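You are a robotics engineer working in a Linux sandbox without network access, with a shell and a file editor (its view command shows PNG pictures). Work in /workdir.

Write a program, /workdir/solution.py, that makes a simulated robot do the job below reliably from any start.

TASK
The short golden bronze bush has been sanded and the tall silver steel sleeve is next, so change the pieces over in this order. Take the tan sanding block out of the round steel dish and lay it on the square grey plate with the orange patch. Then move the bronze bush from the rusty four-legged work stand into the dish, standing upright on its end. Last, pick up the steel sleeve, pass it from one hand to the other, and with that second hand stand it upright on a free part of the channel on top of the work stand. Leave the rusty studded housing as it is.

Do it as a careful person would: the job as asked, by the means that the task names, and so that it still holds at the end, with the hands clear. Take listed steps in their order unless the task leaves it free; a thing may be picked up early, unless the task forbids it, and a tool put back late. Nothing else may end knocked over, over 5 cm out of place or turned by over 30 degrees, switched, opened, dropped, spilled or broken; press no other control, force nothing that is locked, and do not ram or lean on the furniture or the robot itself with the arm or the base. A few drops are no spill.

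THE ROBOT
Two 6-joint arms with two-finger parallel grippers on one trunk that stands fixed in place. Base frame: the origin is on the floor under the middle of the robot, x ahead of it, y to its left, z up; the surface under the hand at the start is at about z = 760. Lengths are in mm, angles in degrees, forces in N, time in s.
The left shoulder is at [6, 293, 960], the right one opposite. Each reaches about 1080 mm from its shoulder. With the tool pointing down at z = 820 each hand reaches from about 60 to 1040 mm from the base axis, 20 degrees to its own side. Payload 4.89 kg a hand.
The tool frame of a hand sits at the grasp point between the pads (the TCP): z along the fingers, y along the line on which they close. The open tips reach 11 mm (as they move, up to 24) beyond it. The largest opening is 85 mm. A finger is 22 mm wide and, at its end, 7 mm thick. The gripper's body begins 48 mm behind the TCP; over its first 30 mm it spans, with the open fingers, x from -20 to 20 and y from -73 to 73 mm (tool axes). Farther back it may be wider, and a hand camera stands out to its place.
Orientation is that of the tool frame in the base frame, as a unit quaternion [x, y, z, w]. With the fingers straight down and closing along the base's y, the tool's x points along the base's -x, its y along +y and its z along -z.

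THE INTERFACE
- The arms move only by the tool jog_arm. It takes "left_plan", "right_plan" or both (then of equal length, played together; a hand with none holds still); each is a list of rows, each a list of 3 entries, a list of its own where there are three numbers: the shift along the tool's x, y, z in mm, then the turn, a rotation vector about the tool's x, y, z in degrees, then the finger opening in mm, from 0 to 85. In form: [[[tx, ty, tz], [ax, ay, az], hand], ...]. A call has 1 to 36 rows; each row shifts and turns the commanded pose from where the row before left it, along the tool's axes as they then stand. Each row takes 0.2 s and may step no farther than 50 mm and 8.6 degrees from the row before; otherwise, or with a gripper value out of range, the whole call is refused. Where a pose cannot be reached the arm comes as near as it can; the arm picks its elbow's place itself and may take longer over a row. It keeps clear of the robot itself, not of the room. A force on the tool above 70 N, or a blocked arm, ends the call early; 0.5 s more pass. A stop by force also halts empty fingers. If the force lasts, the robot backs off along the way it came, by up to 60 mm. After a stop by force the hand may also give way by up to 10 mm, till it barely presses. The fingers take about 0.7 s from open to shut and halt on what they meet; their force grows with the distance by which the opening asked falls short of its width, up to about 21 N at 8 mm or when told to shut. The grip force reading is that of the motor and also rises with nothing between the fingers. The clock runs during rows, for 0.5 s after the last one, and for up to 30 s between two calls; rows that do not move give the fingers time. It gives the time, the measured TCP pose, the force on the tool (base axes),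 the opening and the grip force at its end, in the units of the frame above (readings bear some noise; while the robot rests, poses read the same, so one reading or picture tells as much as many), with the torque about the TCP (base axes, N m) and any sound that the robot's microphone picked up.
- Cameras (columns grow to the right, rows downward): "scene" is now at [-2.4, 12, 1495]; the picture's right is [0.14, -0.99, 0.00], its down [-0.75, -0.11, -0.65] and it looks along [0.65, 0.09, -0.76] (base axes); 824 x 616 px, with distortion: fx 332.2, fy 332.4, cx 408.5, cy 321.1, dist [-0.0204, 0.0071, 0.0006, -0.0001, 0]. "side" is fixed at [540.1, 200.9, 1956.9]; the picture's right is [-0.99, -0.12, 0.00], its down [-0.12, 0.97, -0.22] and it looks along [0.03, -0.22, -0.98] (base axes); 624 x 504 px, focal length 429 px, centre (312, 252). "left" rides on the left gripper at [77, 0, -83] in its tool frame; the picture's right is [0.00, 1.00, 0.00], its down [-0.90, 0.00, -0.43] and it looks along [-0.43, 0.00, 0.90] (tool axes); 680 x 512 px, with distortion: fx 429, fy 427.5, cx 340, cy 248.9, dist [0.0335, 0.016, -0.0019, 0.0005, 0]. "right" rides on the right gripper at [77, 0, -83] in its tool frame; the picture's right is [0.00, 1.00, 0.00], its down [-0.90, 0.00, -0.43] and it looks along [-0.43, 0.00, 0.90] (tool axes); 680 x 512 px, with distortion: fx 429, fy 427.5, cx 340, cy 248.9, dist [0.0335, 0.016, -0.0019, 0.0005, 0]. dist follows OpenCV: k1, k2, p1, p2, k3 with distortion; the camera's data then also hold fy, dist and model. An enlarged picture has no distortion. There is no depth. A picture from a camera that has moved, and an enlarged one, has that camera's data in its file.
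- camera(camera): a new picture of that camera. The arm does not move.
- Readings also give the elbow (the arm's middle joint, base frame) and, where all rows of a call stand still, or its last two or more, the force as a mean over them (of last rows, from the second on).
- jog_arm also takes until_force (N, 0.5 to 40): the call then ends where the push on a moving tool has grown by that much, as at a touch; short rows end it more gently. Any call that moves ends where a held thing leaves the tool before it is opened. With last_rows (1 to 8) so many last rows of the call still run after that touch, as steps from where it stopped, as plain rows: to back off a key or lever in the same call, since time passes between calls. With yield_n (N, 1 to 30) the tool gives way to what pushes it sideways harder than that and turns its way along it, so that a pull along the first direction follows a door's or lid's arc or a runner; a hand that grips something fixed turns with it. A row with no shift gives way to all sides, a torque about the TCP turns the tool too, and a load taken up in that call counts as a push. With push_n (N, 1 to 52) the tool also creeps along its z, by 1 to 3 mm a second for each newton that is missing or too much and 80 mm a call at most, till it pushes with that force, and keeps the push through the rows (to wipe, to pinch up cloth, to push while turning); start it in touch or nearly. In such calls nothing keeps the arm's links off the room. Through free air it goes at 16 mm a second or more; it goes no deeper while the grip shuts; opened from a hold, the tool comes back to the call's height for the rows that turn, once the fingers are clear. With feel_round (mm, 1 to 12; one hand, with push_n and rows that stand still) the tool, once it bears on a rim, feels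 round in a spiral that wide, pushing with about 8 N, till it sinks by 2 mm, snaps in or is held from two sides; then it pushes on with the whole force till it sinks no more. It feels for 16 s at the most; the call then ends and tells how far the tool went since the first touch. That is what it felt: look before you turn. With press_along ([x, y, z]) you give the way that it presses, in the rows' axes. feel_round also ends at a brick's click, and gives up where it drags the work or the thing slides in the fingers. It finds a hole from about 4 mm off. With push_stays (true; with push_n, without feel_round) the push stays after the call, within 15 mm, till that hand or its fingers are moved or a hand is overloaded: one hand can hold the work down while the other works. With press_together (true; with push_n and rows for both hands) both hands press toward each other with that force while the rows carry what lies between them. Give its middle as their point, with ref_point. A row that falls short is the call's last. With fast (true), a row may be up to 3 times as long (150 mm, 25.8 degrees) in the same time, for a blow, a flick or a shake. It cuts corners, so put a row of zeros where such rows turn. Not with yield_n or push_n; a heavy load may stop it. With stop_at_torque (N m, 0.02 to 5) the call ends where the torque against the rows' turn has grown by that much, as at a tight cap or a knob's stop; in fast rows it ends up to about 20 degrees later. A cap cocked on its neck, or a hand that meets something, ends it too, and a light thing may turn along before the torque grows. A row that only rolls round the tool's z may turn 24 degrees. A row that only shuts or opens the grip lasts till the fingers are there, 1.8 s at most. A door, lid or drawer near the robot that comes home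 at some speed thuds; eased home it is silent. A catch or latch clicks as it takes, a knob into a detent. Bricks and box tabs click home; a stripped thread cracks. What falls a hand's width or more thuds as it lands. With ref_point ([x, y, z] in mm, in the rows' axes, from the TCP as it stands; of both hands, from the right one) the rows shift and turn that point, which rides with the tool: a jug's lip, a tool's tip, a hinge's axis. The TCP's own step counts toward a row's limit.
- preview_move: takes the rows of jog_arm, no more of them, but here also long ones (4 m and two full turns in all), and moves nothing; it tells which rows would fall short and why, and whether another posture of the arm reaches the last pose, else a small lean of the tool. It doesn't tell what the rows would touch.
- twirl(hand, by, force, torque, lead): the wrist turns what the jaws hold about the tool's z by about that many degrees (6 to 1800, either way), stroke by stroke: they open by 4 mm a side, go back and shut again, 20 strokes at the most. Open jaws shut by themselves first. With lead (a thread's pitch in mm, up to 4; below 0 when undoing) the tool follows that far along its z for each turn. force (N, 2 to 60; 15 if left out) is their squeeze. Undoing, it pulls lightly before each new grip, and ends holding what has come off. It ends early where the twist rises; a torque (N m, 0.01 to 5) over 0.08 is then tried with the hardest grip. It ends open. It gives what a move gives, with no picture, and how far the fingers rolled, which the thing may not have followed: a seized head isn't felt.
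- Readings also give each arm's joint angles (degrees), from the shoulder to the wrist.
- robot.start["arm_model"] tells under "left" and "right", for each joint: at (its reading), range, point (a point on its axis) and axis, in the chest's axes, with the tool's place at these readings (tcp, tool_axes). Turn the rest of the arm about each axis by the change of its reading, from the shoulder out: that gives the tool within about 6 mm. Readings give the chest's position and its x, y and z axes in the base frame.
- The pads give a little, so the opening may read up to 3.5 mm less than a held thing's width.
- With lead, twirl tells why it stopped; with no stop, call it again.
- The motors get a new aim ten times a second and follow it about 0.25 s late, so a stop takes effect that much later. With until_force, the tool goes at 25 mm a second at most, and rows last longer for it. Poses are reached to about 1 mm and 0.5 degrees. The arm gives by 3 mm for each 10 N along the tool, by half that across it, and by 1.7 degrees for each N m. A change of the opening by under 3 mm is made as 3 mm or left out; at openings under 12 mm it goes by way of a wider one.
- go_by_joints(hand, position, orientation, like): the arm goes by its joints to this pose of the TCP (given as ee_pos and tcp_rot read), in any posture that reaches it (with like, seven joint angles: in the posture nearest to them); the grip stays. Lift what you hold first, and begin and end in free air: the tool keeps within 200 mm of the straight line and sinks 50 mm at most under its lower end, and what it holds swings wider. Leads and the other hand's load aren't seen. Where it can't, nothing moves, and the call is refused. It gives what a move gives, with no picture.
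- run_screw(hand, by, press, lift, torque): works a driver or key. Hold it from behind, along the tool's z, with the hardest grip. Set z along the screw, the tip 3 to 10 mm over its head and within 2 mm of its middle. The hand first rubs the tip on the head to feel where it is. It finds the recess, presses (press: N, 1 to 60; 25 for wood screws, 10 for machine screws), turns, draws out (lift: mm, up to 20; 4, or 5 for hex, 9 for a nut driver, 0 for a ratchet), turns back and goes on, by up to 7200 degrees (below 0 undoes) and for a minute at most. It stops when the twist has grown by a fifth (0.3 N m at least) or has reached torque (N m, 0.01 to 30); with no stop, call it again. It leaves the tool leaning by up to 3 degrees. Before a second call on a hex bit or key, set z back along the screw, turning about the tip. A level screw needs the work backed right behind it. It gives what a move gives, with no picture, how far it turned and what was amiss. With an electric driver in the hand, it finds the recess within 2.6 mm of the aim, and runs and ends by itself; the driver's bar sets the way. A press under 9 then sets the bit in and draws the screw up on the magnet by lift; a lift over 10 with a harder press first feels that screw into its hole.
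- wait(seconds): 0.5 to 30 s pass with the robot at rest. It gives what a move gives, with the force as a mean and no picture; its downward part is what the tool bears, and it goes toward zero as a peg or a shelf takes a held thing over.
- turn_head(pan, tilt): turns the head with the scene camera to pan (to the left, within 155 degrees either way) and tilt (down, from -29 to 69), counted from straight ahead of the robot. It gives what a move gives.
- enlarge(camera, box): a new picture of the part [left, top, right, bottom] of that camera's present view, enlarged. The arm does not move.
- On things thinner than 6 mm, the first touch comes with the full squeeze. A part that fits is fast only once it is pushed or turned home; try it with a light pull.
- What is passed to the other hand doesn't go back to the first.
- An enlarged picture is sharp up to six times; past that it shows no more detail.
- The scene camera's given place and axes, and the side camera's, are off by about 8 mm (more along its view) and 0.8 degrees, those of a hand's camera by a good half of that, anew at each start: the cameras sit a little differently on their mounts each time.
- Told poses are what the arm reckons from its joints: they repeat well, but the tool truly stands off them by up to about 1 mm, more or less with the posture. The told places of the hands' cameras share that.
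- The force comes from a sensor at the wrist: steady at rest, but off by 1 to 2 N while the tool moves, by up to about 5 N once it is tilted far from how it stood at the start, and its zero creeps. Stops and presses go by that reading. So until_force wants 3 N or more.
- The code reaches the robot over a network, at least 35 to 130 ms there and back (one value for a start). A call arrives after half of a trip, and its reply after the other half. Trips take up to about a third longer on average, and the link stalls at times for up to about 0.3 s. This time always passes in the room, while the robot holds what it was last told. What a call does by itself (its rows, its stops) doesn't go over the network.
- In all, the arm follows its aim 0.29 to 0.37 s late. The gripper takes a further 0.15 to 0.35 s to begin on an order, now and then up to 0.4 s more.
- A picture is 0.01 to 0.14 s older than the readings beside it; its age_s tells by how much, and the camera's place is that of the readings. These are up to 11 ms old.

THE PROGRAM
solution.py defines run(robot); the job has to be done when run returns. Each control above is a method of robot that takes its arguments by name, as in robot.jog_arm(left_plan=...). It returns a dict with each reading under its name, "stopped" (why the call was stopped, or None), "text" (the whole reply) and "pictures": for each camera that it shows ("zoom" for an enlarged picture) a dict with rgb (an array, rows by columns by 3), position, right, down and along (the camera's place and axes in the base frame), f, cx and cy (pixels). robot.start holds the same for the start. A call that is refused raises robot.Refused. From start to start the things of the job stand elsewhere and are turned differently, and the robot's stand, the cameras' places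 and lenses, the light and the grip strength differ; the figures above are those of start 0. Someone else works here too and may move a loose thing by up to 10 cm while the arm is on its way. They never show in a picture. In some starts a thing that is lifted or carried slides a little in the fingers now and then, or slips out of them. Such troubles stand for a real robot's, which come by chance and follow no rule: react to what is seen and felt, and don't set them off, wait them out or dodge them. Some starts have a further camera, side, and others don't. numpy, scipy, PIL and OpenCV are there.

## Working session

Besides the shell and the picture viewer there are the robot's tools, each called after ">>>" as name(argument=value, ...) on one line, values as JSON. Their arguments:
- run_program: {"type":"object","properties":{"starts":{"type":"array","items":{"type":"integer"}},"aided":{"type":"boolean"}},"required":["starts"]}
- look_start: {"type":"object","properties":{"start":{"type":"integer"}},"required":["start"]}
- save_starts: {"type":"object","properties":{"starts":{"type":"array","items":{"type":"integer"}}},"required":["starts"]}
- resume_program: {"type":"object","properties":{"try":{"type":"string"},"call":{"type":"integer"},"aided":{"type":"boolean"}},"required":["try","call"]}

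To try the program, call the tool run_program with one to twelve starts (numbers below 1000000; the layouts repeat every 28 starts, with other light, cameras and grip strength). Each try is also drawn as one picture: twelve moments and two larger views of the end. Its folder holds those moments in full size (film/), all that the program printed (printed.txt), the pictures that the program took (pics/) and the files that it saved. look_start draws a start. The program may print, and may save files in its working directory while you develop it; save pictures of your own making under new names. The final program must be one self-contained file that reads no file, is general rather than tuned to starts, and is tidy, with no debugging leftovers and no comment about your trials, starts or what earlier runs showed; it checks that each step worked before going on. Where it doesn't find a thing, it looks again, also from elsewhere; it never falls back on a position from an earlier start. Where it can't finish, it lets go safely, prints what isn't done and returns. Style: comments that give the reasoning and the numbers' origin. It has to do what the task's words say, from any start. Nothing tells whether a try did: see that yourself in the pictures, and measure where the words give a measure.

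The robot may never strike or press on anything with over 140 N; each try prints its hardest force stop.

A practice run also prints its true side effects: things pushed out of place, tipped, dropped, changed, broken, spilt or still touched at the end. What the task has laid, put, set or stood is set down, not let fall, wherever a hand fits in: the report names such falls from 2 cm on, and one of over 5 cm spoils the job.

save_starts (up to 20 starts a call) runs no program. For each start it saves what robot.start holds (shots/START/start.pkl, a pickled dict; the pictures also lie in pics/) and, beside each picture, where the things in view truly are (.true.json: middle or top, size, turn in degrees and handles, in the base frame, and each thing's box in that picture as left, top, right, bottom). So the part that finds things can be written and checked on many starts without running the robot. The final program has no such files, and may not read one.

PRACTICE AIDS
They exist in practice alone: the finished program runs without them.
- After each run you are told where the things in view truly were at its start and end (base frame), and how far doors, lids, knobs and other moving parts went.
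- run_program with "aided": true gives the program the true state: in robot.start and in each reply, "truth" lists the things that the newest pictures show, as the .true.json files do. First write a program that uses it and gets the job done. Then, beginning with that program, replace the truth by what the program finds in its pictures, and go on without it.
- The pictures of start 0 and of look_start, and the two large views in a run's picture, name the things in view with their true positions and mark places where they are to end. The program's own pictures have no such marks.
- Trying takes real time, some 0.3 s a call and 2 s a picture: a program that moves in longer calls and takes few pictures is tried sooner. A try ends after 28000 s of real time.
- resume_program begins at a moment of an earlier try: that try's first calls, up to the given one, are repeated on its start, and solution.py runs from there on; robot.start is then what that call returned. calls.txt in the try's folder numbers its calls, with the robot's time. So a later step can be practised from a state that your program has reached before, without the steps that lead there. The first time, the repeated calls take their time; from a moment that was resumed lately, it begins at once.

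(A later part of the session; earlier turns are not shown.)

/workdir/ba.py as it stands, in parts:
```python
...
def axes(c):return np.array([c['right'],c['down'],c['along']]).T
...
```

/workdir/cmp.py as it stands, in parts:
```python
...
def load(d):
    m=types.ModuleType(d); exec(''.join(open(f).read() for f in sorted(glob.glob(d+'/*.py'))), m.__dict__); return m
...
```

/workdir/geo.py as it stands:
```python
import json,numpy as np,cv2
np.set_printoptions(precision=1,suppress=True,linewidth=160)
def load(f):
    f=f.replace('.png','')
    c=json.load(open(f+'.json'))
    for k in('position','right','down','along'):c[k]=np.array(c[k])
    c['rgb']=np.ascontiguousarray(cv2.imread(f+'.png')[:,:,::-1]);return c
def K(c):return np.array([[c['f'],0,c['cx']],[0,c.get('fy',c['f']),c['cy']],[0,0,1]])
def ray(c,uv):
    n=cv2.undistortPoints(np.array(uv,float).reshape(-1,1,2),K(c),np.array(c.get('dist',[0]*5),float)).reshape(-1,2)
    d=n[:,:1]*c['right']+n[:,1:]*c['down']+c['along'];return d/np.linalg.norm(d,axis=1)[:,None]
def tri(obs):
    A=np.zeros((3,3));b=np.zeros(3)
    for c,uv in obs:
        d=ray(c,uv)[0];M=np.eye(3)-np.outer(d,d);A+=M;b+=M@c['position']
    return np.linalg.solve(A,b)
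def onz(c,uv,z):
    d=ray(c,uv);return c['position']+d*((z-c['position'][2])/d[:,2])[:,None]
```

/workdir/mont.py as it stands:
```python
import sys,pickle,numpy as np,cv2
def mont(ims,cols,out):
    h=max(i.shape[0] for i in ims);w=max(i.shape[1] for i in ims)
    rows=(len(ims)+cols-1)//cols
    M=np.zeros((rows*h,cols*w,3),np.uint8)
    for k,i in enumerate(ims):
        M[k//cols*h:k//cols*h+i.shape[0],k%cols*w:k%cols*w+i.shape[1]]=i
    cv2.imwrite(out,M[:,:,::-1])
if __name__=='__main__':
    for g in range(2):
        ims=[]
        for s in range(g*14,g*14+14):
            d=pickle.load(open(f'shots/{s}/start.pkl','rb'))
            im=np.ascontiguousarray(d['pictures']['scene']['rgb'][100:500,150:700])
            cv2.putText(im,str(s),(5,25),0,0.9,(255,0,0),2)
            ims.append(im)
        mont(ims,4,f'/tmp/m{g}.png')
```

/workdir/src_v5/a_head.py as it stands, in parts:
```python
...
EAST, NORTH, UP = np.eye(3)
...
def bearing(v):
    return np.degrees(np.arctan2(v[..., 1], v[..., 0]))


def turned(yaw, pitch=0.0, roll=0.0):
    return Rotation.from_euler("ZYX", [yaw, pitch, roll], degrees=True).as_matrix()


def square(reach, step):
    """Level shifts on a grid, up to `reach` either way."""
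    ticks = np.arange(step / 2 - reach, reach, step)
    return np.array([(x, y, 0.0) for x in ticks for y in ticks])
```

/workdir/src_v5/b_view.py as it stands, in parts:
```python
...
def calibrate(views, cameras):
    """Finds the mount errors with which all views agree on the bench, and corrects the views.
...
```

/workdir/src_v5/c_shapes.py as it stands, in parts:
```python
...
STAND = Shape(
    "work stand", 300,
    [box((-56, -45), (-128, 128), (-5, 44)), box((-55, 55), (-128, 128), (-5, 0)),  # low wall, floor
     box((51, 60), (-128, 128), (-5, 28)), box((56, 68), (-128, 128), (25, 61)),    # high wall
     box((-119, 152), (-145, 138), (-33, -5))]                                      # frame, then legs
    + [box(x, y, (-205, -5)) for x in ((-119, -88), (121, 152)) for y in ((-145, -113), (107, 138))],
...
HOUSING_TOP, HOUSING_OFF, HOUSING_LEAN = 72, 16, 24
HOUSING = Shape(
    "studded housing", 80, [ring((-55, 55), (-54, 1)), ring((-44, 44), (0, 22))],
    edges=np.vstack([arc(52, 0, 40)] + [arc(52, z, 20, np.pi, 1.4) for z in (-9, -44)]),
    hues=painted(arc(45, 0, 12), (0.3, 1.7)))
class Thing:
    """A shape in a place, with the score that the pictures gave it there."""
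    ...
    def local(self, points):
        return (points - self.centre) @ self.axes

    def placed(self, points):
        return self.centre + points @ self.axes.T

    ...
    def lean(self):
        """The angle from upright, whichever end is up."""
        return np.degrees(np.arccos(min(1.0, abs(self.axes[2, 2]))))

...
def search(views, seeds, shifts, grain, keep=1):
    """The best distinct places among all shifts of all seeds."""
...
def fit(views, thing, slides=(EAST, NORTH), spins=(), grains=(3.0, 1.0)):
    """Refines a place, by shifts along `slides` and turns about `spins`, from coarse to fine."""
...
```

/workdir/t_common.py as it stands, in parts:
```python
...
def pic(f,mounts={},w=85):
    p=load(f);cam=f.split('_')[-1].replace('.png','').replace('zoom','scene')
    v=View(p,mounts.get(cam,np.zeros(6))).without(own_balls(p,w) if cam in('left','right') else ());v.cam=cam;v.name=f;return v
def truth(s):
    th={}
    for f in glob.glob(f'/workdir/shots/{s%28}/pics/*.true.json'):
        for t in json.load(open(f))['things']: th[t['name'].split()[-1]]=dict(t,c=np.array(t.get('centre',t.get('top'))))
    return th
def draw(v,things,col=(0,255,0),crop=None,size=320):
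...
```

>>> run_program(starts=[112,113,114,115,116,117,118,119,120,121])

```text
start 112: the program ran to its end; ended at 281 s after 146 calls; force stops 0; side effects: none; picture: runs/028_start112/film.png
truly, at the start (base frame, mm): sanding block middle [580.0, 0.0, 793.0], turned -90.0 degrees; motor base plate middle [506.0, -276.0, 767.0], turned -103.0 degrees; bronze bush middle [933.0, 107.0, 990.0], turned -90.0 degrees; nut dish top [580.0, 0.0, 774.0], turned -90.0 degrees; shaft sleeve middle [464.0, 401.0, 845.0], turned 177.0 degrees; work stand channel top [951.0, 40.0, 965.0], turned -75.0 degrees
truly, at the end (base frame, mm): sanding block middle [505.0, -276.0, 789.0], turned -90.0 degrees; motor base plate middle [506.0, -276.0, 767.0], turned -103.0 degrees; bronze bush middle [580.0, 0.0, 799.0], turned -130.0 degrees; nut dish top [581.0, 0.0, 774.0], turned -90.0 degrees; shaft sleeve middle [931.0, 108.0, 1050.0], turned -129.0 degrees; work stand channel top [951.0, 40.0, 965.0], turned -75.0 degrees; lattice gate middle [577.0, -686.0, 1183.0], turned to 0.0 degrees (shut 32.0, open -35.0); slatted gate leaf middle [464.0, -741.0, 1186.0], turned to 0.0 degrees (shut 0.0, open 170.0)
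truly, parts that move: lattice gate turns from 32 (shut) to -35 (open) degrees: 0 at the start, 0 to 0 on the way, 0 at the end; slatted gate leaf turns from 0 (shut) to 170 (open) degrees: 0 at the start, 0 to 0 on the way, 0 at the end
Done: the block is on the plate, the bush in the dish and the sleeve on the channel.

start 113: the program ran to its end; ended at 277 s after 140 calls; force stops 0; side effects: none; picture: runs/028_start113/film.png
truly, at the start (base frame, mm): sanding block middle [580.0, 100.0, 793.0], turned -90.0 degrees; motor base plate middle [556.0, -262.0, 767.0], turned -80.0 degrees; bronze bush middle [933.0, 207.0, 990.0], turned -90.0 degrees; nut dish top [580.0, 100.0, 774.0], turned -90.0 degrees; shaft sleeve middle [471.0, 292.0, 845.0], turned 112.0 degrees
truly, at the end (base frame, mm): sanding block middle [556.0, -262.0, 789.0], turned -90.0 degrees; motor base plate middle [556.0, -262.0, 767.0], turned -80.0 degrees; bronze bush middle [578.0, 99.0, 799.0], turned -90.0 degrees; nut dish top [580.0, 100.0, 774.0], turned -90.0 degrees; shaft sleeve middle [931.0, 208.0, 1051.0], turned -167.0 degrees; lattice gate middle [576.0, -586.0, 1183.0], turned to 0.0 degrees (shut 32.0, open -35.0); slatted gate leaf middle [464.0, -641.0, 1186.0], turned to 0.0 degrees (shut 0.0, open 170.0)
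truly, parts that move: lattice gate turns from 32 (shut) to -35 (open) degrees: 0 at the start, 0 to 0 on the way, 0 at the end; slatted gate leaf turns from 0 (shut) to 170 (open) degrees: 0 at the start, 0 to 0 on the way, 0 at the end
Done: the block is on the plate, the bush in the dish and the sleeve on the channel.

start 114: the program ran to its end; ended at 286 s after 140 calls; force stops 0; side effects: none; picture: runs/028_start114/film.png
truly, at the start (base frame, mm): sanding block middle [580.0, 50.0, 793.0], turned -90.0 degrees; motor base plate middle [542.0, -311.0, 767.0], turned 72.0 degrees; bronze bush middle [933.0, 157.0, 990.0], turned -90.0 degrees; nut dish top [580.0, 50.0, 774.0], turned -90.0 degrees; shaft sleeve middle [489.0, 174.0, 845.0], turned -63.0 degrees; lattice gate middle [576.0, -636.0, 1183.0], turned to 0.0 degrees (shut 32.0, open -35.0)
truly, at the end (base frame, mm): sanding block middle [543.0, -309.0, 789.0], turned -90.0 degrees; motor base plate middle [542.0, -311.0, 767.0], turned 72.0 degrees; bronze bush middle [581.0, 49.0, 799.0], turned -99.0 degrees; nut dish top [581.0, 50.0, 774.0], turned -90.0 degrees; shaft sleeve middle [932.0, 157.0, 1050.0], turned -8.0 degrees; lattice gate middle [576.0, -636.0, 1183.0], turned to 0.0 degrees (shut 32.0, open -35.0); slatted gate leaf middle [464.0, -691.0, 1186.0], turned to 0.0 degrees (shut 0.0, open 170.0)
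truly, parts that move: lattice gate turns from 32 (shut) to -35 (open) degrees: 0 at the start, 0 to 0 on the way, 0 at the end; slatted gate leaf turns from 0 (shut) to 170 (open) degrees: 0 at the start, 0 to 0 on the way, 0 at the end
Done: the block is on the plate, the bush in the dish and the sleeve on the channel.

start 115: the program ran to its end; ended at 264 s after 140 calls; force stops 0; side effects: none; picture: runs/028_start115/film.png
truly, at the start (base frame, mm): sanding block middle [630.0, 0.0, 793.0], turned -90.0 degrees; motor base plate middle [507.0, -355.0, 767.0], turned -169.0 degrees; bronze bush middle [983.0, 107.0, 990.0], turned -90.0 degrees; nut dish top [630.0, 0.0, 774.0], turned -90.0 degrees; shaft sleeve middle [445.0, 135.0, 845.0], turned -20.0 degrees; work stand channel top [1001.0, 40.0, 965.0], turned -75.0 degrees
truly, at the end (base frame, mm): sanding block middle [507.0, -356.0, 789.0], turned -90.0 degrees; motor base plate middle [507.0, -355.0, 767.0], turned -169.0 degrees; bronze bush middle [631.0, 0.0, 799.0], turned 160.0 degrees; nut dish top [631.0, 0.0, 774.0], turned -90.0 degrees; shaft sleeve middle [984.0, 108.0, 1050.0], turned -45.0 degrees; work stand channel top [1001.0, 40.0, 965.0], turned -75.0 degrees
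truly, parts that move: lattice gate turns from 32 (shut) to -35 (open) degrees: 0 at the start, 0 to 0 on the way, 0 at the end; slatted gate leaf turns from 0 (shut) to 170 (open) degrees: 0 at the start, 0 to 0 on the way, 0 at the end
Done: the block is on the plate, the bush in the dish and the sleeve on the channel.

start 116: the program ran to its end; ended at 77 s after 39 calls; force stops 0; side effects: none; picture: runs/028_start116/film.png
truly, at the start (base frame, mm): sanding block middle [580.0, 50.0, 793.0], turned -90.0 degrees; motor base plate middle [476.0, -184.0, 767.0], turned -91.0 degrees; bronze bush middle [933.0, 157.0, 990.0], turned -90.0 degrees; nut dish top [580.0, 50.0, 774.0], turned -90.0 degrees; shaft sleeve middle [407.0, 135.0, 845.0], turned -87.0 degrees
truly, at the end (base frame, mm): sanding block middle [580.0, 50.0, 793.0], turned -90.0 degrees; motor base plate middle [476.0, -184.0, 767.0], turned -91.0 degrees; bronze bush middle [933.0, 157.0, 990.0], turned -90.0 degrees; nut dish top [580.0, 50.0, 774.0], turned -90.0 degrees; shaft sleeve middle [407.0, 135.0, 845.0], turned -87.0 degrees; lattice gate middle [576.0, -636.0, 1183.0], turned to 0.0 degrees (shut 32.0, open -35.0); slatted gate leaf middle [464.0, -691.0, 1186.0], turned to 0.0 degrees (shut 0.0, open 170.0)
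truly, parts that move: lattice gate turns from 32 (shut) to -35 (open) degrees: 0 at the start, 0 to 0 on the way, 0 at the end; slatted gate leaf turns from 0 (shut) to 170 (open) degrees: 0 at the start, 0 to 0 on the way, 0 at the end
Can't finish: the channel and the housing can't be made out.
Not done: lay the sanding block on the grey plate.
Not done: stand the bronze bush in the dish.
Not done: pass the steel sleeve from hand to hand and stand it on the channel.

start 117: the program ran to its end; ended at 246 s after 139 calls; force stops 0; side effects: none; picture: runs/028_start117/film.png
truly, at the start (base frame, mm): sanding block middle [580.0, 100.0, 793.0], turned -90.0 degrees; motor base plate middle [506.0, -276.0, 767.0], turned -105.0 degrees; bronze bush middle [933.0, 207.0, 990.0], turned -90.0 degrees; nut dish top [580.0, 100.0, 774.0], turned -90.0 degrees; shaft sleeve middle [486.0, 427.0, 845.0], turned 167.0 degrees; lattice gate middle [576.0, -586.0, 1183.0], turned to 0.0 degrees (shut 32.0, open -35.0); slatted gate leaf middle [464.0, -641.0, 1186.0], turned to 0.0 degrees (shut 0.0, open 170.0)
truly, at the end (base frame, mm): sanding block middle [506.0, -278.0, 789.0], turned -90.0 degrees; motor base plate middle [506.0, -276.0, 767.0], turned -105.0 degrees; bronze bush middle [579.0, 100.0, 799.0], turned -88.0 degrees; nut dish top [580.0, 100.0, 774.0], turned -90.0 degrees; shaft sleeve middle [936.0, 208.0, 1051.0], turned -121.0 degrees; work stand channel top [951.0, 140.0, 965.0], turned -75.0 degrees; lattice gate middle [576.0, -586.0, 1183.0], turned to 0.0 degrees (shut 32.0, open -35.0); slatted gate leaf middle [464.0, -641.0, 1186.0], turned to 0.0 degrees (shut 0.0, open 170.0)
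truly, parts that move: lattice gate turns from 32 (shut) to -35 (open) degrees: 0 at the start, 0 to 0 on the way, 0 at the end; slatted gate leaf turns from 0 (shut) to 170 (open) degrees: 0 at the start, 0 to 0 on the way, 0 at the end
Done: the block is on the plate, the bush in the dish and the sleeve on the channel.

start 118: the program ran to its end; ended at 304 s after 140 calls; force stops 0; side effects: none; picture: runs/028_start118/film.png
truly, at the start (base frame, mm): sanding block middle [580.0, 0.0, 793.0], turned -90.0 degrees; motor base plate middle [409.0, -79.0, 767.0], turned -83.0 degrees; bronze bush middle [933.0, 107.0, 990.0], turned -90.0 degrees; nut dish top [580.0, 0.0, 774.0], turned -90.0 degrees; shaft sleeve middle [442.0, 369.0, 845.0], turned -19.0 degrees; work stand channel top [951.0, 40.0, 965.0], turned -75.0 degrees
truly, at the end (base frame, mm): sanding block middle [409.0, -81.0, 789.0], turned -90.0 degrees; motor base plate middle [409.0, -79.0, 767.0], turned -83.0 degrees; bronze bush middle [578.0, -1.0, 799.0], turned -120.0 degrees; nut dish top [580.0, 0.0, 774.0], turned -90.0 degrees; shaft sleeve middle [934.0, 107.0, 1051.0], turned 47.0 degrees; work stand channel top [951.0, 40.0, 965.0], turned -75.0 degrees; lattice gate middle [577.0, -686.0, 1183.0], turned to 0.0 degrees (shut 32.0, open -35.0); slatted gate leaf middle [464.0, -741.0, 1186.0], turned to 0.0 degrees (shut 0.0, open 170.0)
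truly, parts that move: lattice gate turns from 32 (shut) to -35 (open) degrees: 0 at the start, 0 to 0 on the way, 0 at the end; slatted gate leaf turns from 0 (shut) to 170 (open) degrees: 0 at the start, 0 to 0 on the way, 0 at the end
Done: the block is on the plate, the bush in the dish and the sleeve on the channel.

start 119: the program ran to its end; ended at 241 s after 133 calls; force stops 0; side effects: none; picture: runs/028_start119/film.png
truly, at the start (base frame, mm): sanding block middle [580.0, 50.0, 793.0], turned -90.0 degrees; motor base plate middle [546.0, -125.0, 767.0], turned 85.0 degrees; bronze bush middle [933.0, 157.0, 990.0], turned -90.0 degrees; nut dish top [580.0, 50.0, 774.0], turned -90.0 degrees; shaft sleeve middle [422.0, 207.0, 845.0], turned -175.0 degrees; work stand channel top [951.0, 90.0, 965.0], turned -75.0 degrees
truly, at the end (base frame, mm): sanding block middle [546.0, -126.0, 789.0], turned -90.0 degrees; motor base plate middle [546.0, -125.0, 767.0], turned 85.0 degrees; bronze bush middle [582.0, 51.0, 799.0], turned -169.0 degrees; nut dish top [581.0, 50.0, 774.0], turned -90.0 degrees; shaft sleeve middle [935.0, 158.0, 1050.0], turned -140.0 degrees; work stand channel top [951.0, 90.0, 965.0], turned -75.0 degrees; lattice gate middle [576.0, -636.0, 1183.0], turned to 0.0 degrees (shut 32.0, open -35.0); slatted gate leaf middle [464.0, -691.0, 1186.0], turned to 0.0 degrees (shut 0.0, open 170.0)
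truly, parts that move: lattice gate turns from 32 (shut) to -35 (open) degrees: 0 at the start, 0 to 0 on the way, 0 at the end; slatted gate leaf turns from 0 (shut) to 170 (open) degrees: 0 at the start, 0 to 0 on the way, 0 at the end
Done: the block is on the plate, the bush in the dish and the sleeve on the channel.

start 120: the program ran to its end; ended at 290 s after 148 calls; force stops 0; side effects: none; picture: runs/028_start120/film.png
truly, at the start (base frame, mm): sanding block middle [580.0, 50.0, 793.0], turned -90.0 degrees; motor base plate middle [432.0, -148.0, 767.0], turned 165.0 degrees; bronze bush middle [933.0, 157.0, 990.0], turned -90.0 degrees; nut dish top [580.0, 50.0, 774.0], turned -90.0 degrees; shaft sleeve middle [468.0, 45.0, 845.0], turned -83.0 degrees; lattice gate middle [576.0, -636.0, 1183.0], turned to 0.0 degrees (shut 32.0, open -35.0)
truly, at the end (base frame, mm): sanding block middle [431.0, -152.0, 789.0], turned -90.0 degrees; motor base plate middle [432.0, -148.0, 767.0], turned 165.0 degrees; bronze bush middle [580.0, 50.0, 799.0], turned 160.0 degrees; nut dish top [580.0, 50.0, 774.0], turned -90.0 degrees; shaft sleeve middle [932.0, 156.0, 1050.0], turned -38.0 degrees; lattice gate middle [576.0, -636.0, 1183.0], turned to 0.0 degrees (shut 32.0, open -35.0); slatted gate leaf middle [464.0, -691.0, 1186.0], turned to 0.0 degrees (shut 0.0, open 170.0)
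truly, parts that move: lattice gate turns from 32 (shut) to -35 (open) degrees: 0 at the start, 0 to 0 on the way, 0 at the end; slatted gate leaf turns from 0 (shut) to 170 (open) degrees: 0 at the start, 0 to 0 on the way, 0 at the end
Done: the block is on the plate, the bush in the dish and the sleeve on the channel.

start 121: the program ran to its end; ended at 236 s after 133 calls; force stops 0; side effects: none; picture: runs/028_start121/film.png
truly, at the start (base frame, mm): sanding block middle [580.0, 50.0, 793.0], turned -90.0 degrees; motor base plate middle [415.0, -198.0, 767.0], turned -164.0 degrees; bronze bush middle [933.0, 157.0, 990.0], turned -90.0 degrees; nut dish top [580.0, 50.0, 774.0], turned -90.0 degrees; shaft sleeve middle [745.0, 210.0, 845.0], turned -139.0 degrees; work stand channel top [951.0, 90.0, 965.0], turned -75.0 degrees
truly, at the end (base frame, mm): sanding block middle [414.0, -199.0, 789.0], turned -89.0 degrees; motor base plate middle [415.0, -198.0, 767.0], turned -164.0 degrees; bronze bush middle [581.0, 50.0, 799.0], turned -110.0 degrees; nut dish top [580.0, 50.0, 774.0], turned -90.0 degrees; shaft sleeve middle [934.0, 157.0, 1050.0], turned -23.0 degrees; work stand channel top [951.0, 90.0, 965.0], turned -75.0 degrees; lattice gate middle [577.0, -636.0, 1183.0], turned to 0.0 degrees (shut 32.0, open -35.0); slatted gate leaf middle [464.0, -691.0, 1186.0], turned to 0.0 degrees (shut 0.0, open 170.0)
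truly, parts that move: lattice gate turns from 32 (shut) to -35 (open) degrees: 0 at the start, 0 to 0 on the way, 0 at the end; slatted gate leaf turns from 0 (shut) to 170 (open) degrees: 0 at the start, 0 to 0 on the way, 0 at the end
Done: the block is on the plate, the bush in the dish and the sleeve on the channel.
```

```bash
cd /workdir; md5sum solution.py; cat runs/028_start116/calls.txt | tr '\n' ';'; ls runs/028_start116/pics | grep png | tr '\n' ' '
python - <<'EOF'
import glob,os,cv2,numpy as np
from mont import mont
fs=[x for x in sorted(glob.glob('runs/028_start116/pics/*.png'),key=lambda x:int(os.path.basename(x).split('_')[0])) if not os.path.basename(x).startswith('000')]
ims=[]
for f in fs:
    im=cv2.resize(cv2.imread(f),(400,300))[:,:,::-1].copy(); cv2.putText(im,os.path.basename(f),(5,20),0,0.6,(0,255,0),2); ims.append(im)
mont(ims,5,'o.png')
EOF
```

```text
ea15ab8dcf9634633d8da36e16f3f01f  solution.py
1 1.1 s turn_head;2 2.8 s jog_arm;3 4.2 s jog_arm;4 4.2 s camera;5 4.3 s enlarge;6 4.4 s enlarge;7 6.3 s jog_arm;8 6.3 s camera;9 8.4 s jog_arm;10 8.4 s camera;11 10.5 s jog_arm;12 10.6 s camera;13 12.6 s jog_arm;14 12.7 s camera;15 15.9 s jog_arm;16 18.0 s jog_arm;17 18.0 s camera;18 20.1 s jog_arm;19 20.1 s camera;20 22.2 s jog_arm;21 22.3 s camera;22 24.3 s jog_arm;23 24.4 s camera;24 27.4 s jog_arm;25 60.6 s jog_arm;26 60.7 s camera;27 62.7 s jog_arm;28 62.7 s camera;29 62.8 s enlarge;30 64.9 s jog_arm;31 64.9 s camera;32 67.7 s jog_arm;33 67.7 s camera;34 70.8 s jog_arm;35 70.9 s camera;36 73.0 s jog_arm;37 73.0 s camera;38 73.1 s enlarge;39 77.3 s jog_arm;000_left.png 000_right.png 000_scene.png 000_side.png 004_scene.png 005_zoom.png 006_zoom.png 008_left.png 010_left.png 013_left.png 015_left.png 019_right.png 021_right.png 024_right.png 026_right.png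 031_left.png 033_left.png 034_zoom.png 036_left.png 039_left.png 041_left.png 044_left.png 045_zoom.png 
```

View /workdir/o.png

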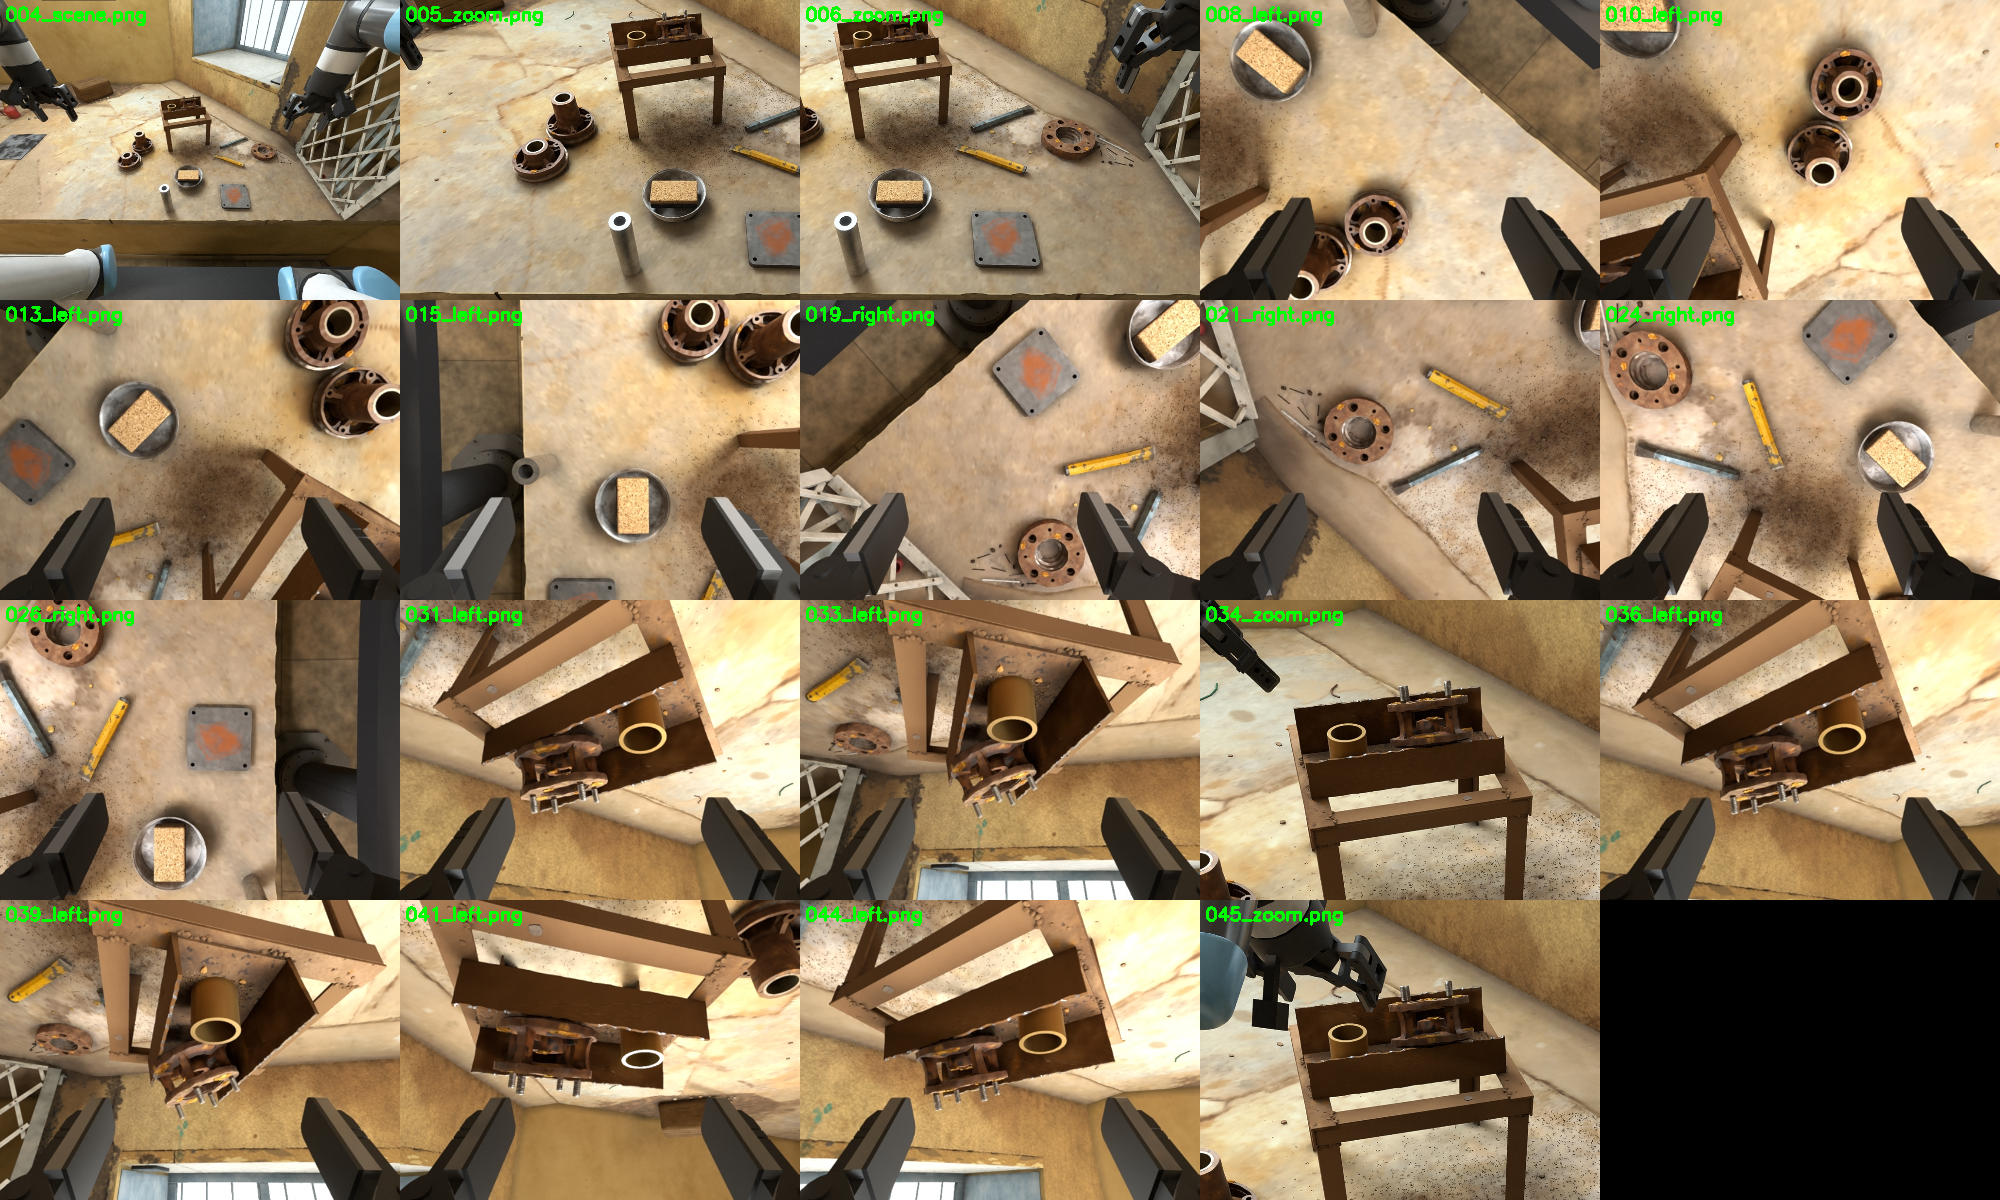

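```bash
cd /workdir && cat > e12.py <<'EOF'
from t_common import *
import os,pickle
def files(run): return [x for x in sorted(glob.glob(f'runs/{run}/pics/*.png'),key=lambda x:int(os.path.basename(x).split('_')[0])) if not os.path.basename(x).startswith('000')]
def t_(t): return f"{t.centre} lean{t.lean():.0f} yaw{bearing(t.axes[:,0]):.1f} s{t.score:.2f}"
def setup(run):
    fs=files(run); V=[pic(f) for f in fs[1:11]]
    m,n=calibrate(V,[v.cam for v in V]); 
    return fs,V,m,n
if __name__=='__main__':
    fs,V,m,n=setup('028_start116'); print(m,n)
    ims=[]
    for sel in (fs[11:14],fs[14:19]):
        W=[pic(f,m) for f in sel]
        stand=fit(W,Thing(STAND,(951,90,965),turned(15)),spins=[UP]); print(t_(stand))
        along=stand.axes[:,1]; shifts=np.outer(range(-127,127,3),along)
        hs=[]
        for k in (-1,1):
            seed=Thing(HOUSING,stand.placed(np.array([k*HOUSING_OFF,0,HOUSING_TOP])),stand.axes@turned(0,k*HOUSING_LEAN))
            h=fit(W,search(W,[seed],shifts,3)[0],[along]); print(k,t_(h),stand.local(h.centre)); hs.append(h)
            f=fit(W,h,np.eye(3),h.axes.T[:2],(6,3,1)); print('  free',t_(f),stand.local(f.centre),f.axes[:,2]@stand.axes*100)
        h=max(hs,key=lambda h:h.score)
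        ims+=[np.maximum(draw(v,[stand,h],crop=(h.centre,130),size=480),draw(v,[f],(255,0,0),crop=(h.centre,130),size=480)) for v in W]
    mont(ims,4,'o.png')
EOF
python e12.py; grep -h "survey_stand" runs/0[12]*/log.txt | sed 's/  */ /g; s/\[ /[/g' | sed -E 's/.*(stand\[[^]]*\] lean[0-9]* yaw[-0-9]* s[0-9.]*) (housing\[[^]]*\] lean[0-9]* yaw[-0-9]* s[0-9.]*).*/\1 \2/' | grep housing | awk '{print $NF}' | sort | tr '\n' ' '
```

```text
{'left': array([-1.9, -1.3,  3.6, -0.2, -0.3, -0. ]), 'right': array([ 1.9, -0.8, -7.8,  0. ,  0.1,  0.3]), 'scene': array([ 6.7, -1.8,  9.7,  0.7, -0.4, -0.3])} 1545
[951.2  92.6 965. ] lean0 yaw15.2 s0.54
-1 [ 941.6   67.2 1037. ] lean24 yaw15.2 s0.08 [-16. -22.  72.]
  free [ 958.    67.6 1024.2] lean7 yaw13.6 s0.23 [  0.  -25.9  59.2] [ 0.4 13.  99.2]
1 [ 979.    51.3 1037. ] lean24 yaw15.2 s0.24 [ 16.  -47.1  72. ]
  free [ 978.4   55.1 1033. ] lean32 yaw15.4 s0.39 [ 16.4 -43.3  68. ] [53.2 -4.1 84.6]
[951.6  90.6 965. ] lean0 yaw15.3 s0.56
-1 [ 950.    35.9 1037. ] lean24 yaw15.3 s0.08 [-16.  -52.3  72. ]
  free [ 952.3   37.4 1043.6] lean36 yaw15.7 s0.15 [-13.4 -51.5  78.6] [-58.1   5.4  81.2]
1 [ 979.9   47.8 1037. ] lean24 yaw15.3 s0.26 [ 16.  -48.7  72. ]
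  free [ 982.5   56.3 1030.6] lean31 yaw15.5 s0.40 [ 20.7 -41.2  65.6] [51.6 -5.4 85.5]
s0.28 s0.29 s0.29 s0.30 s0.30 s0.30 s0.31 s0.31 s0.31 s0.33 s0.33 s0.33 s0.33 s0.34 s0.34 s0.34 s0.34 s0.34 s0.34 s0.34 s0.35 s0.35 s0.35 s0.35 s0.35 s0.36 s0.36 s0.36 s0.37 s0.37 s0.37 s0.38 s0.38 s0.38 s0.39 s0.39 s0.40 s0.40 s0.40 s0.40 s0.40 s0.41 s0.41 s0.42 s0.42 s0.42 s0.42 s0.43 s0.43 s0.44 s0.44 s0.44 s0.45 s0.46 s0.46 s0.46 s0.48 s0.50 s0.51 s0.51 s0.52 s0.52 s0.52 s0.55 s0.56 s0.56 s0.56 s0.56 s0.61 
```

View /workdir/o.png

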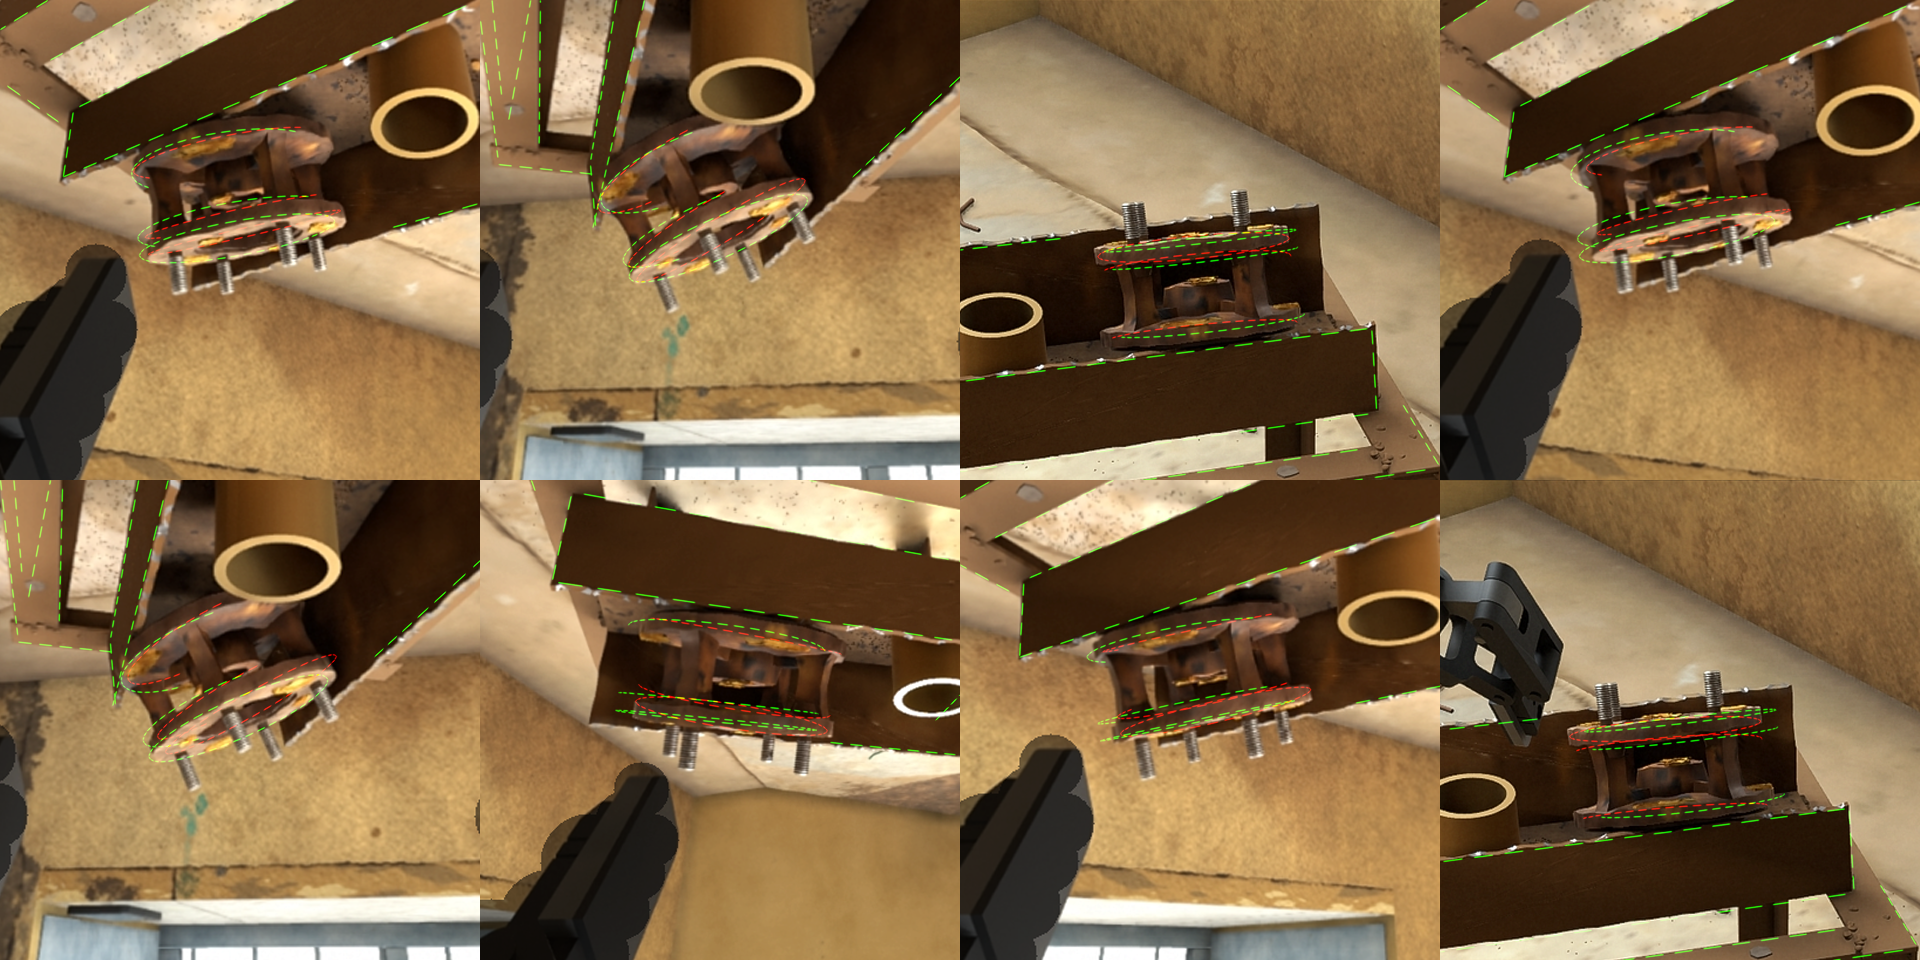

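```bash
cd /workdir && cat > e13.py <<'EOF'
from e12 import *
import sys
runs=sorted(os.path.basename(d) for d in glob.glob('runs/0[12][0-9]_start*') if os.path.basename(d)[:3] in('017','018','019','020','021','022','023','027','028'))
seen=set()
for run in runs[int(sys.argv[1])::2]:
    s=int(run.split('start')[1])
    try:
        fs=files(run)
        if os.path.exists(f'runs/{run}/mounts.pkl'): m=pickle.load(open(f'runs/{run}/mounts.pkl','rb'))
        else: _,_,m,_=setup(run)
        W=[pic(f,m) for f in fs[11:14]]
        if [v.cam for v in W][-1]!='scene': continue
        tr=truth(s); d=tr['dish']['c']; 
        stand=fit(W,search(W,[Thing(STAND,(d[0]+371,d[1]+40,965),turned(15))],square(8,2),3)[0],spins=[UP])
        along=stand.axes[:,1]; shifts=np.outer(range(-127,127,3),along)
        mk=lambda k,off,top,lean:Thing(HOUSING,stand.placed(np.array([k*off,0,top])),stand.axes@turned(0,k*lean))
        old=fit(W,search(W,[mk(k,16,72,24) for k in(-1,1)],shifts,3)[0],[along])
        t=time.time()
        hits=search(W,[mk(k,16,top,l) for k in(-1,1) for l,top in((24,72),(31,68))],shifts,4,keep=2)
        new=[fit(W,h,np.eye(3),[along],(4.0,2.0,1.0)) for h in hits]
        sh=lambda h:f"{stand.local(h.centre)} l{np.degrees(np.arcsin(h.axes[:,2]@stand.axes[:,0])):.0f} s{h.score:.2f}"
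        print(f'{s%28:2d}',run,f'stand{stand.score:.2f} old',sh(old),'new',' | '.join(sh(h) for h in new),f'{time.time()-t:.1f}s',flush=True)
    except Exception as e: print(run,'ERR',repr(e))
EOF
(OMP_NUM_THREADS=1 python e13.py 0 > h0.txt & OMP_NUM_THREADS=1 python e13.py 1 > h1.txt; wait); cat h0.txt h1.txt | sort -n | sed 's/  */ /g; s/\[ /[/g'
```

```text
 1 028_start113 stand0.67 old [16. -41.3 72. ] l24 s0.42 new [16.6 -40.4 72.3] l25 s0.47 | [-1.5 -33. 61. ] l-15 s0.17 0.1s
 2 028_start114 stand0.65 old [16. -44.9 72. ] l24 s0.41 new [16.7 -41.8 72.8] l25 s0.49 | [-7.5 -56. 71.7] l-27 s0.11 0.1s
 3 018_start3 stand0.62 old [16. -41.3 72. ] l24 s0.45 new [21. -37.1 70.6] l24 s0.49 | [1.4 95.8 54.6] l-11 s0.18 0.2s
 3 019_start3 stand0.63 old [16. -41.4 72. ] l24 s0.44 new [17.6 -42.5 70.6] l26 s0.49 | [-15.7 99.4 72.8] l-23 s0.13 0.1s
 3 028_start115 stand0.63 old [16. -43.8 72. ] l24 s0.33 new [15.9 -37.7 73.8] l26 s0.49 | [-5.3 98.2 63.2] l-7 s0.17 0.2s
 4 028_start116 stand0.54 old [16. -46.9 72. ] l24 s0.24 new [16.1 -42.5 72.5] l28 s0.43 | [-6.6 -56.7 69.2] l-21 s0.10 0.2s
 6 028_start118 stand0.64 old [16. -46.9 72. ] l24 s0.34 new [16.5 -38.3 74.1] l25 s0.47 | [3.7 83.1 57.8] l-17 s0.12 0.2s
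 7 028_start119 stand0.58 old [16. -47.2 72. ] l24 s0.31 new [16.9 -47.3 68.6] l31 s0.37 | [-10.9 82.9 65.2] l-19 s0.09 0.1s
 8 018_start8 stand0.63 old [16. -46.3 72. ] l24 s0.34 new [21.7 -38.4 70.7] l25 s0.45 | [-1.3 -31.8 66.1] l-11 s0.17 0.1s
 8 028_start120 stand0.62 old [16. -46.1 72. ] l24 s0.34 new [16.2 -38.9 73.7] l25 s0.44 | [-9.9 -25.7 76.1] l-23 s0.10 0.1s
 9 023_start9 stand0.67 old [16. -44.5 72. ] l24 s0.42 new [16.3 -39.5 72.8] l25 s0.46 | [-1.4 -29.9 65.4] l-10 s0.16 0.1s
 9 028_start121 stand0.62 old [16. -47. 72.] l24 s0.31 new [16.3 -39.4 74.2] l25 s0.48 | [-4.8 -25.3 63.7] l1 s0.19 0.2s
10 027_start38 stand0.61 old [16. -48.7 72. ] l24 s0.33 new [17.3 -39.7 73.4] l25 s0.48 | [0.4 86.9 55.3] l-15 s0.16 0.2s
11 023_start11 stand0.53 old [16. -41.1 72. ] l24 s0.44 new [17.9 -41. 71.7] l25 s0.52 | [-17. -57.7 70.3] l-28 s0.14 0.1s
12 018_start12 stand0.61 old [16. -49.6 72. ] l24 s0.30 new [19.9 -44. 64.7] l32 s0.37 | [-2.9 -22. 80.4] l-18 s0.12 0.2s
12 019_start12 stand0.63 old [16. -45.1 72. ] l24 s0.31 new [16.9 -40.9 72.9] l25 s0.48 | [-7.2 -22.7 78.7] l-28 s0.14 0.2s
13 018_start13 stand0.51 old [16. -39.7 72. ] l24 s0.35 new [17.4 -40. 72.9] l25 s0.48 | [4.9 -42.4 67.1] l-14 s0.18 0.1s
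14 018_start14 stand0.57 old [16. -44.6 72. ] l24 s0.31 new [17.8 -42.4 73.1] l25 s0.48 | [-5.8 -56.9 67. ] l-19 s0.16 0.1s
14 019_start14 stand0.55 old [16. -44.3 72. ] l24 s0.29 new [17.5 -41.7 73.4] l25 s0.48 | [-5. -56.9 64.8] l-16 s0.15 0.1s
16 019_start16 stand0.63 old [16. -45.4 72. ] l24 s0.38 new [16.2 -42. 73.2] l25 s0.47 | [-3.7 42.6 55.9] l-14 s0.10 0.2s
017_start0 ERR ValueError('need at least one array to concatenate')
17 019_start17 stand0.61 old [16. -46. 72.] l24 s0.33 new [16.7 -39. 73.7] l25 s0.47 | [-0.4 98.6 60.5] l-12 s0.18 0.1s
17 027_start45 stand0.58 old [16. -47.7 72. ] l24 s0.28 new [15.8 -38.6 74.6] l25 s0.47 | [-10.7 83.9 60.5] l-17 s0.11 0.1s
18 020_start18 stand0.63 old [16. -45.2 72. ] l24 s0.34 new [16.7 -38.5 73.6] l25 s0.47 | [1. 88.1 56.4] l-14 s0.15 0.2s
18 021_start18 stand0.64 old [16. -45.4 72. ] l24 s0.35 new [16.7 -38.7 73.4] l25 s0.46 | [1.7 81.6 53.2] l-17 s0.16 0.2s
19 020_start19 stand0.66 old [16. -45.2 72. ] l24 s0.35 new [17. -38.5 73.1] l25 s0.45 | [5. 87.2 54.5] l-14 s0.15 0.2s
19 021_start19 stand0.65 old [16. -42.4 72. ] l24 s0.38 new [16.2 -37.1 73.4] l25 s0.44 | [0.9 96.7 59.5] l-13 s0.18 0.1s
20 020_start20 stand0.59 old [16. -43.6 72. ] l24 s0.38 new [18.4 -44. 65.1] l32 s0.41 | [-8.4 -55.5 69.7] l-21 s0.16 0.1s
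20 021_start20 stand0.59 old [16. -44.4 72. ] l24 s0.40 new [17.7 -43.7 65.1] l33 s0.41 | [-8.9 -55.3 69.6] l-22 s0.16 0.1s
20 022_start20 stand0.60 old [16. -43.4 72. ] l24 s0.40 new [17.8 -41.4 72.4] l24 s0.53 | [-10.6 -56. 72.1] l-23 s0.16 0.1s
20 023_start20 stand0.59 old [16. -41.7 72. ] l24 s0.38 new [17.7 -43.2 65.5] l33 s0.40 | [-9.8 -55.4 70.3] l-22 s0.15 0.1s
21 020_start21 stand0.67 old [16. -40.5 72. ] l24 s0.40 new [17.1 -39.9 72.4] l24 s0.49 | [-5.1 -21.9 82.4] l-19 s0.11 0.1s
21 021_start21 stand0.60 old [16. -39.5 72. ] l24 s0.41 new [20.3 -43.4 65. ] l31 s0.38 | [-6.2 -21.5 80.9] l-18 s0.13 0.1s
21 022_start21 stand0.68 old [16. -39.8 72. ] l24 s0.43 new [17.3 -39.5 72.5] l24 s0.48 | [-8.4 -22.2 77.9] l-27 s0.14 0.1s
21 023_start21 stand0.68 old [16. -40.1 72. ] l24 s0.42 new [16.8 -37.1 72.8] l24 s0.48 | [-2.9 -23.5 78.9] l-22 s0.13 0.1s
22 020_start22 stand0.55 old [16. -40.4 72. ] l24 s0.33 new [18.1 -41.5 72.5] l24 s0.52 | [-3.3 -57.5 60.8] l-10 s0.18 0.1s
22 022_start22 stand0.54 old [16. -44. 72.] l24 s0.33 new [18.2 -41.8 72.3] l24 s0.52 | [-1.5 -58.7 59. ] l-11 s0.17 0.1s
25 019_start25 stand0.56 old [16. -46.6 72. ] l24 s0.26 new [21.5 -44.4 63.8] l33 s0.33 | [-6.2 -24.4 71. ] l-20 s0.16 0.2s
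```

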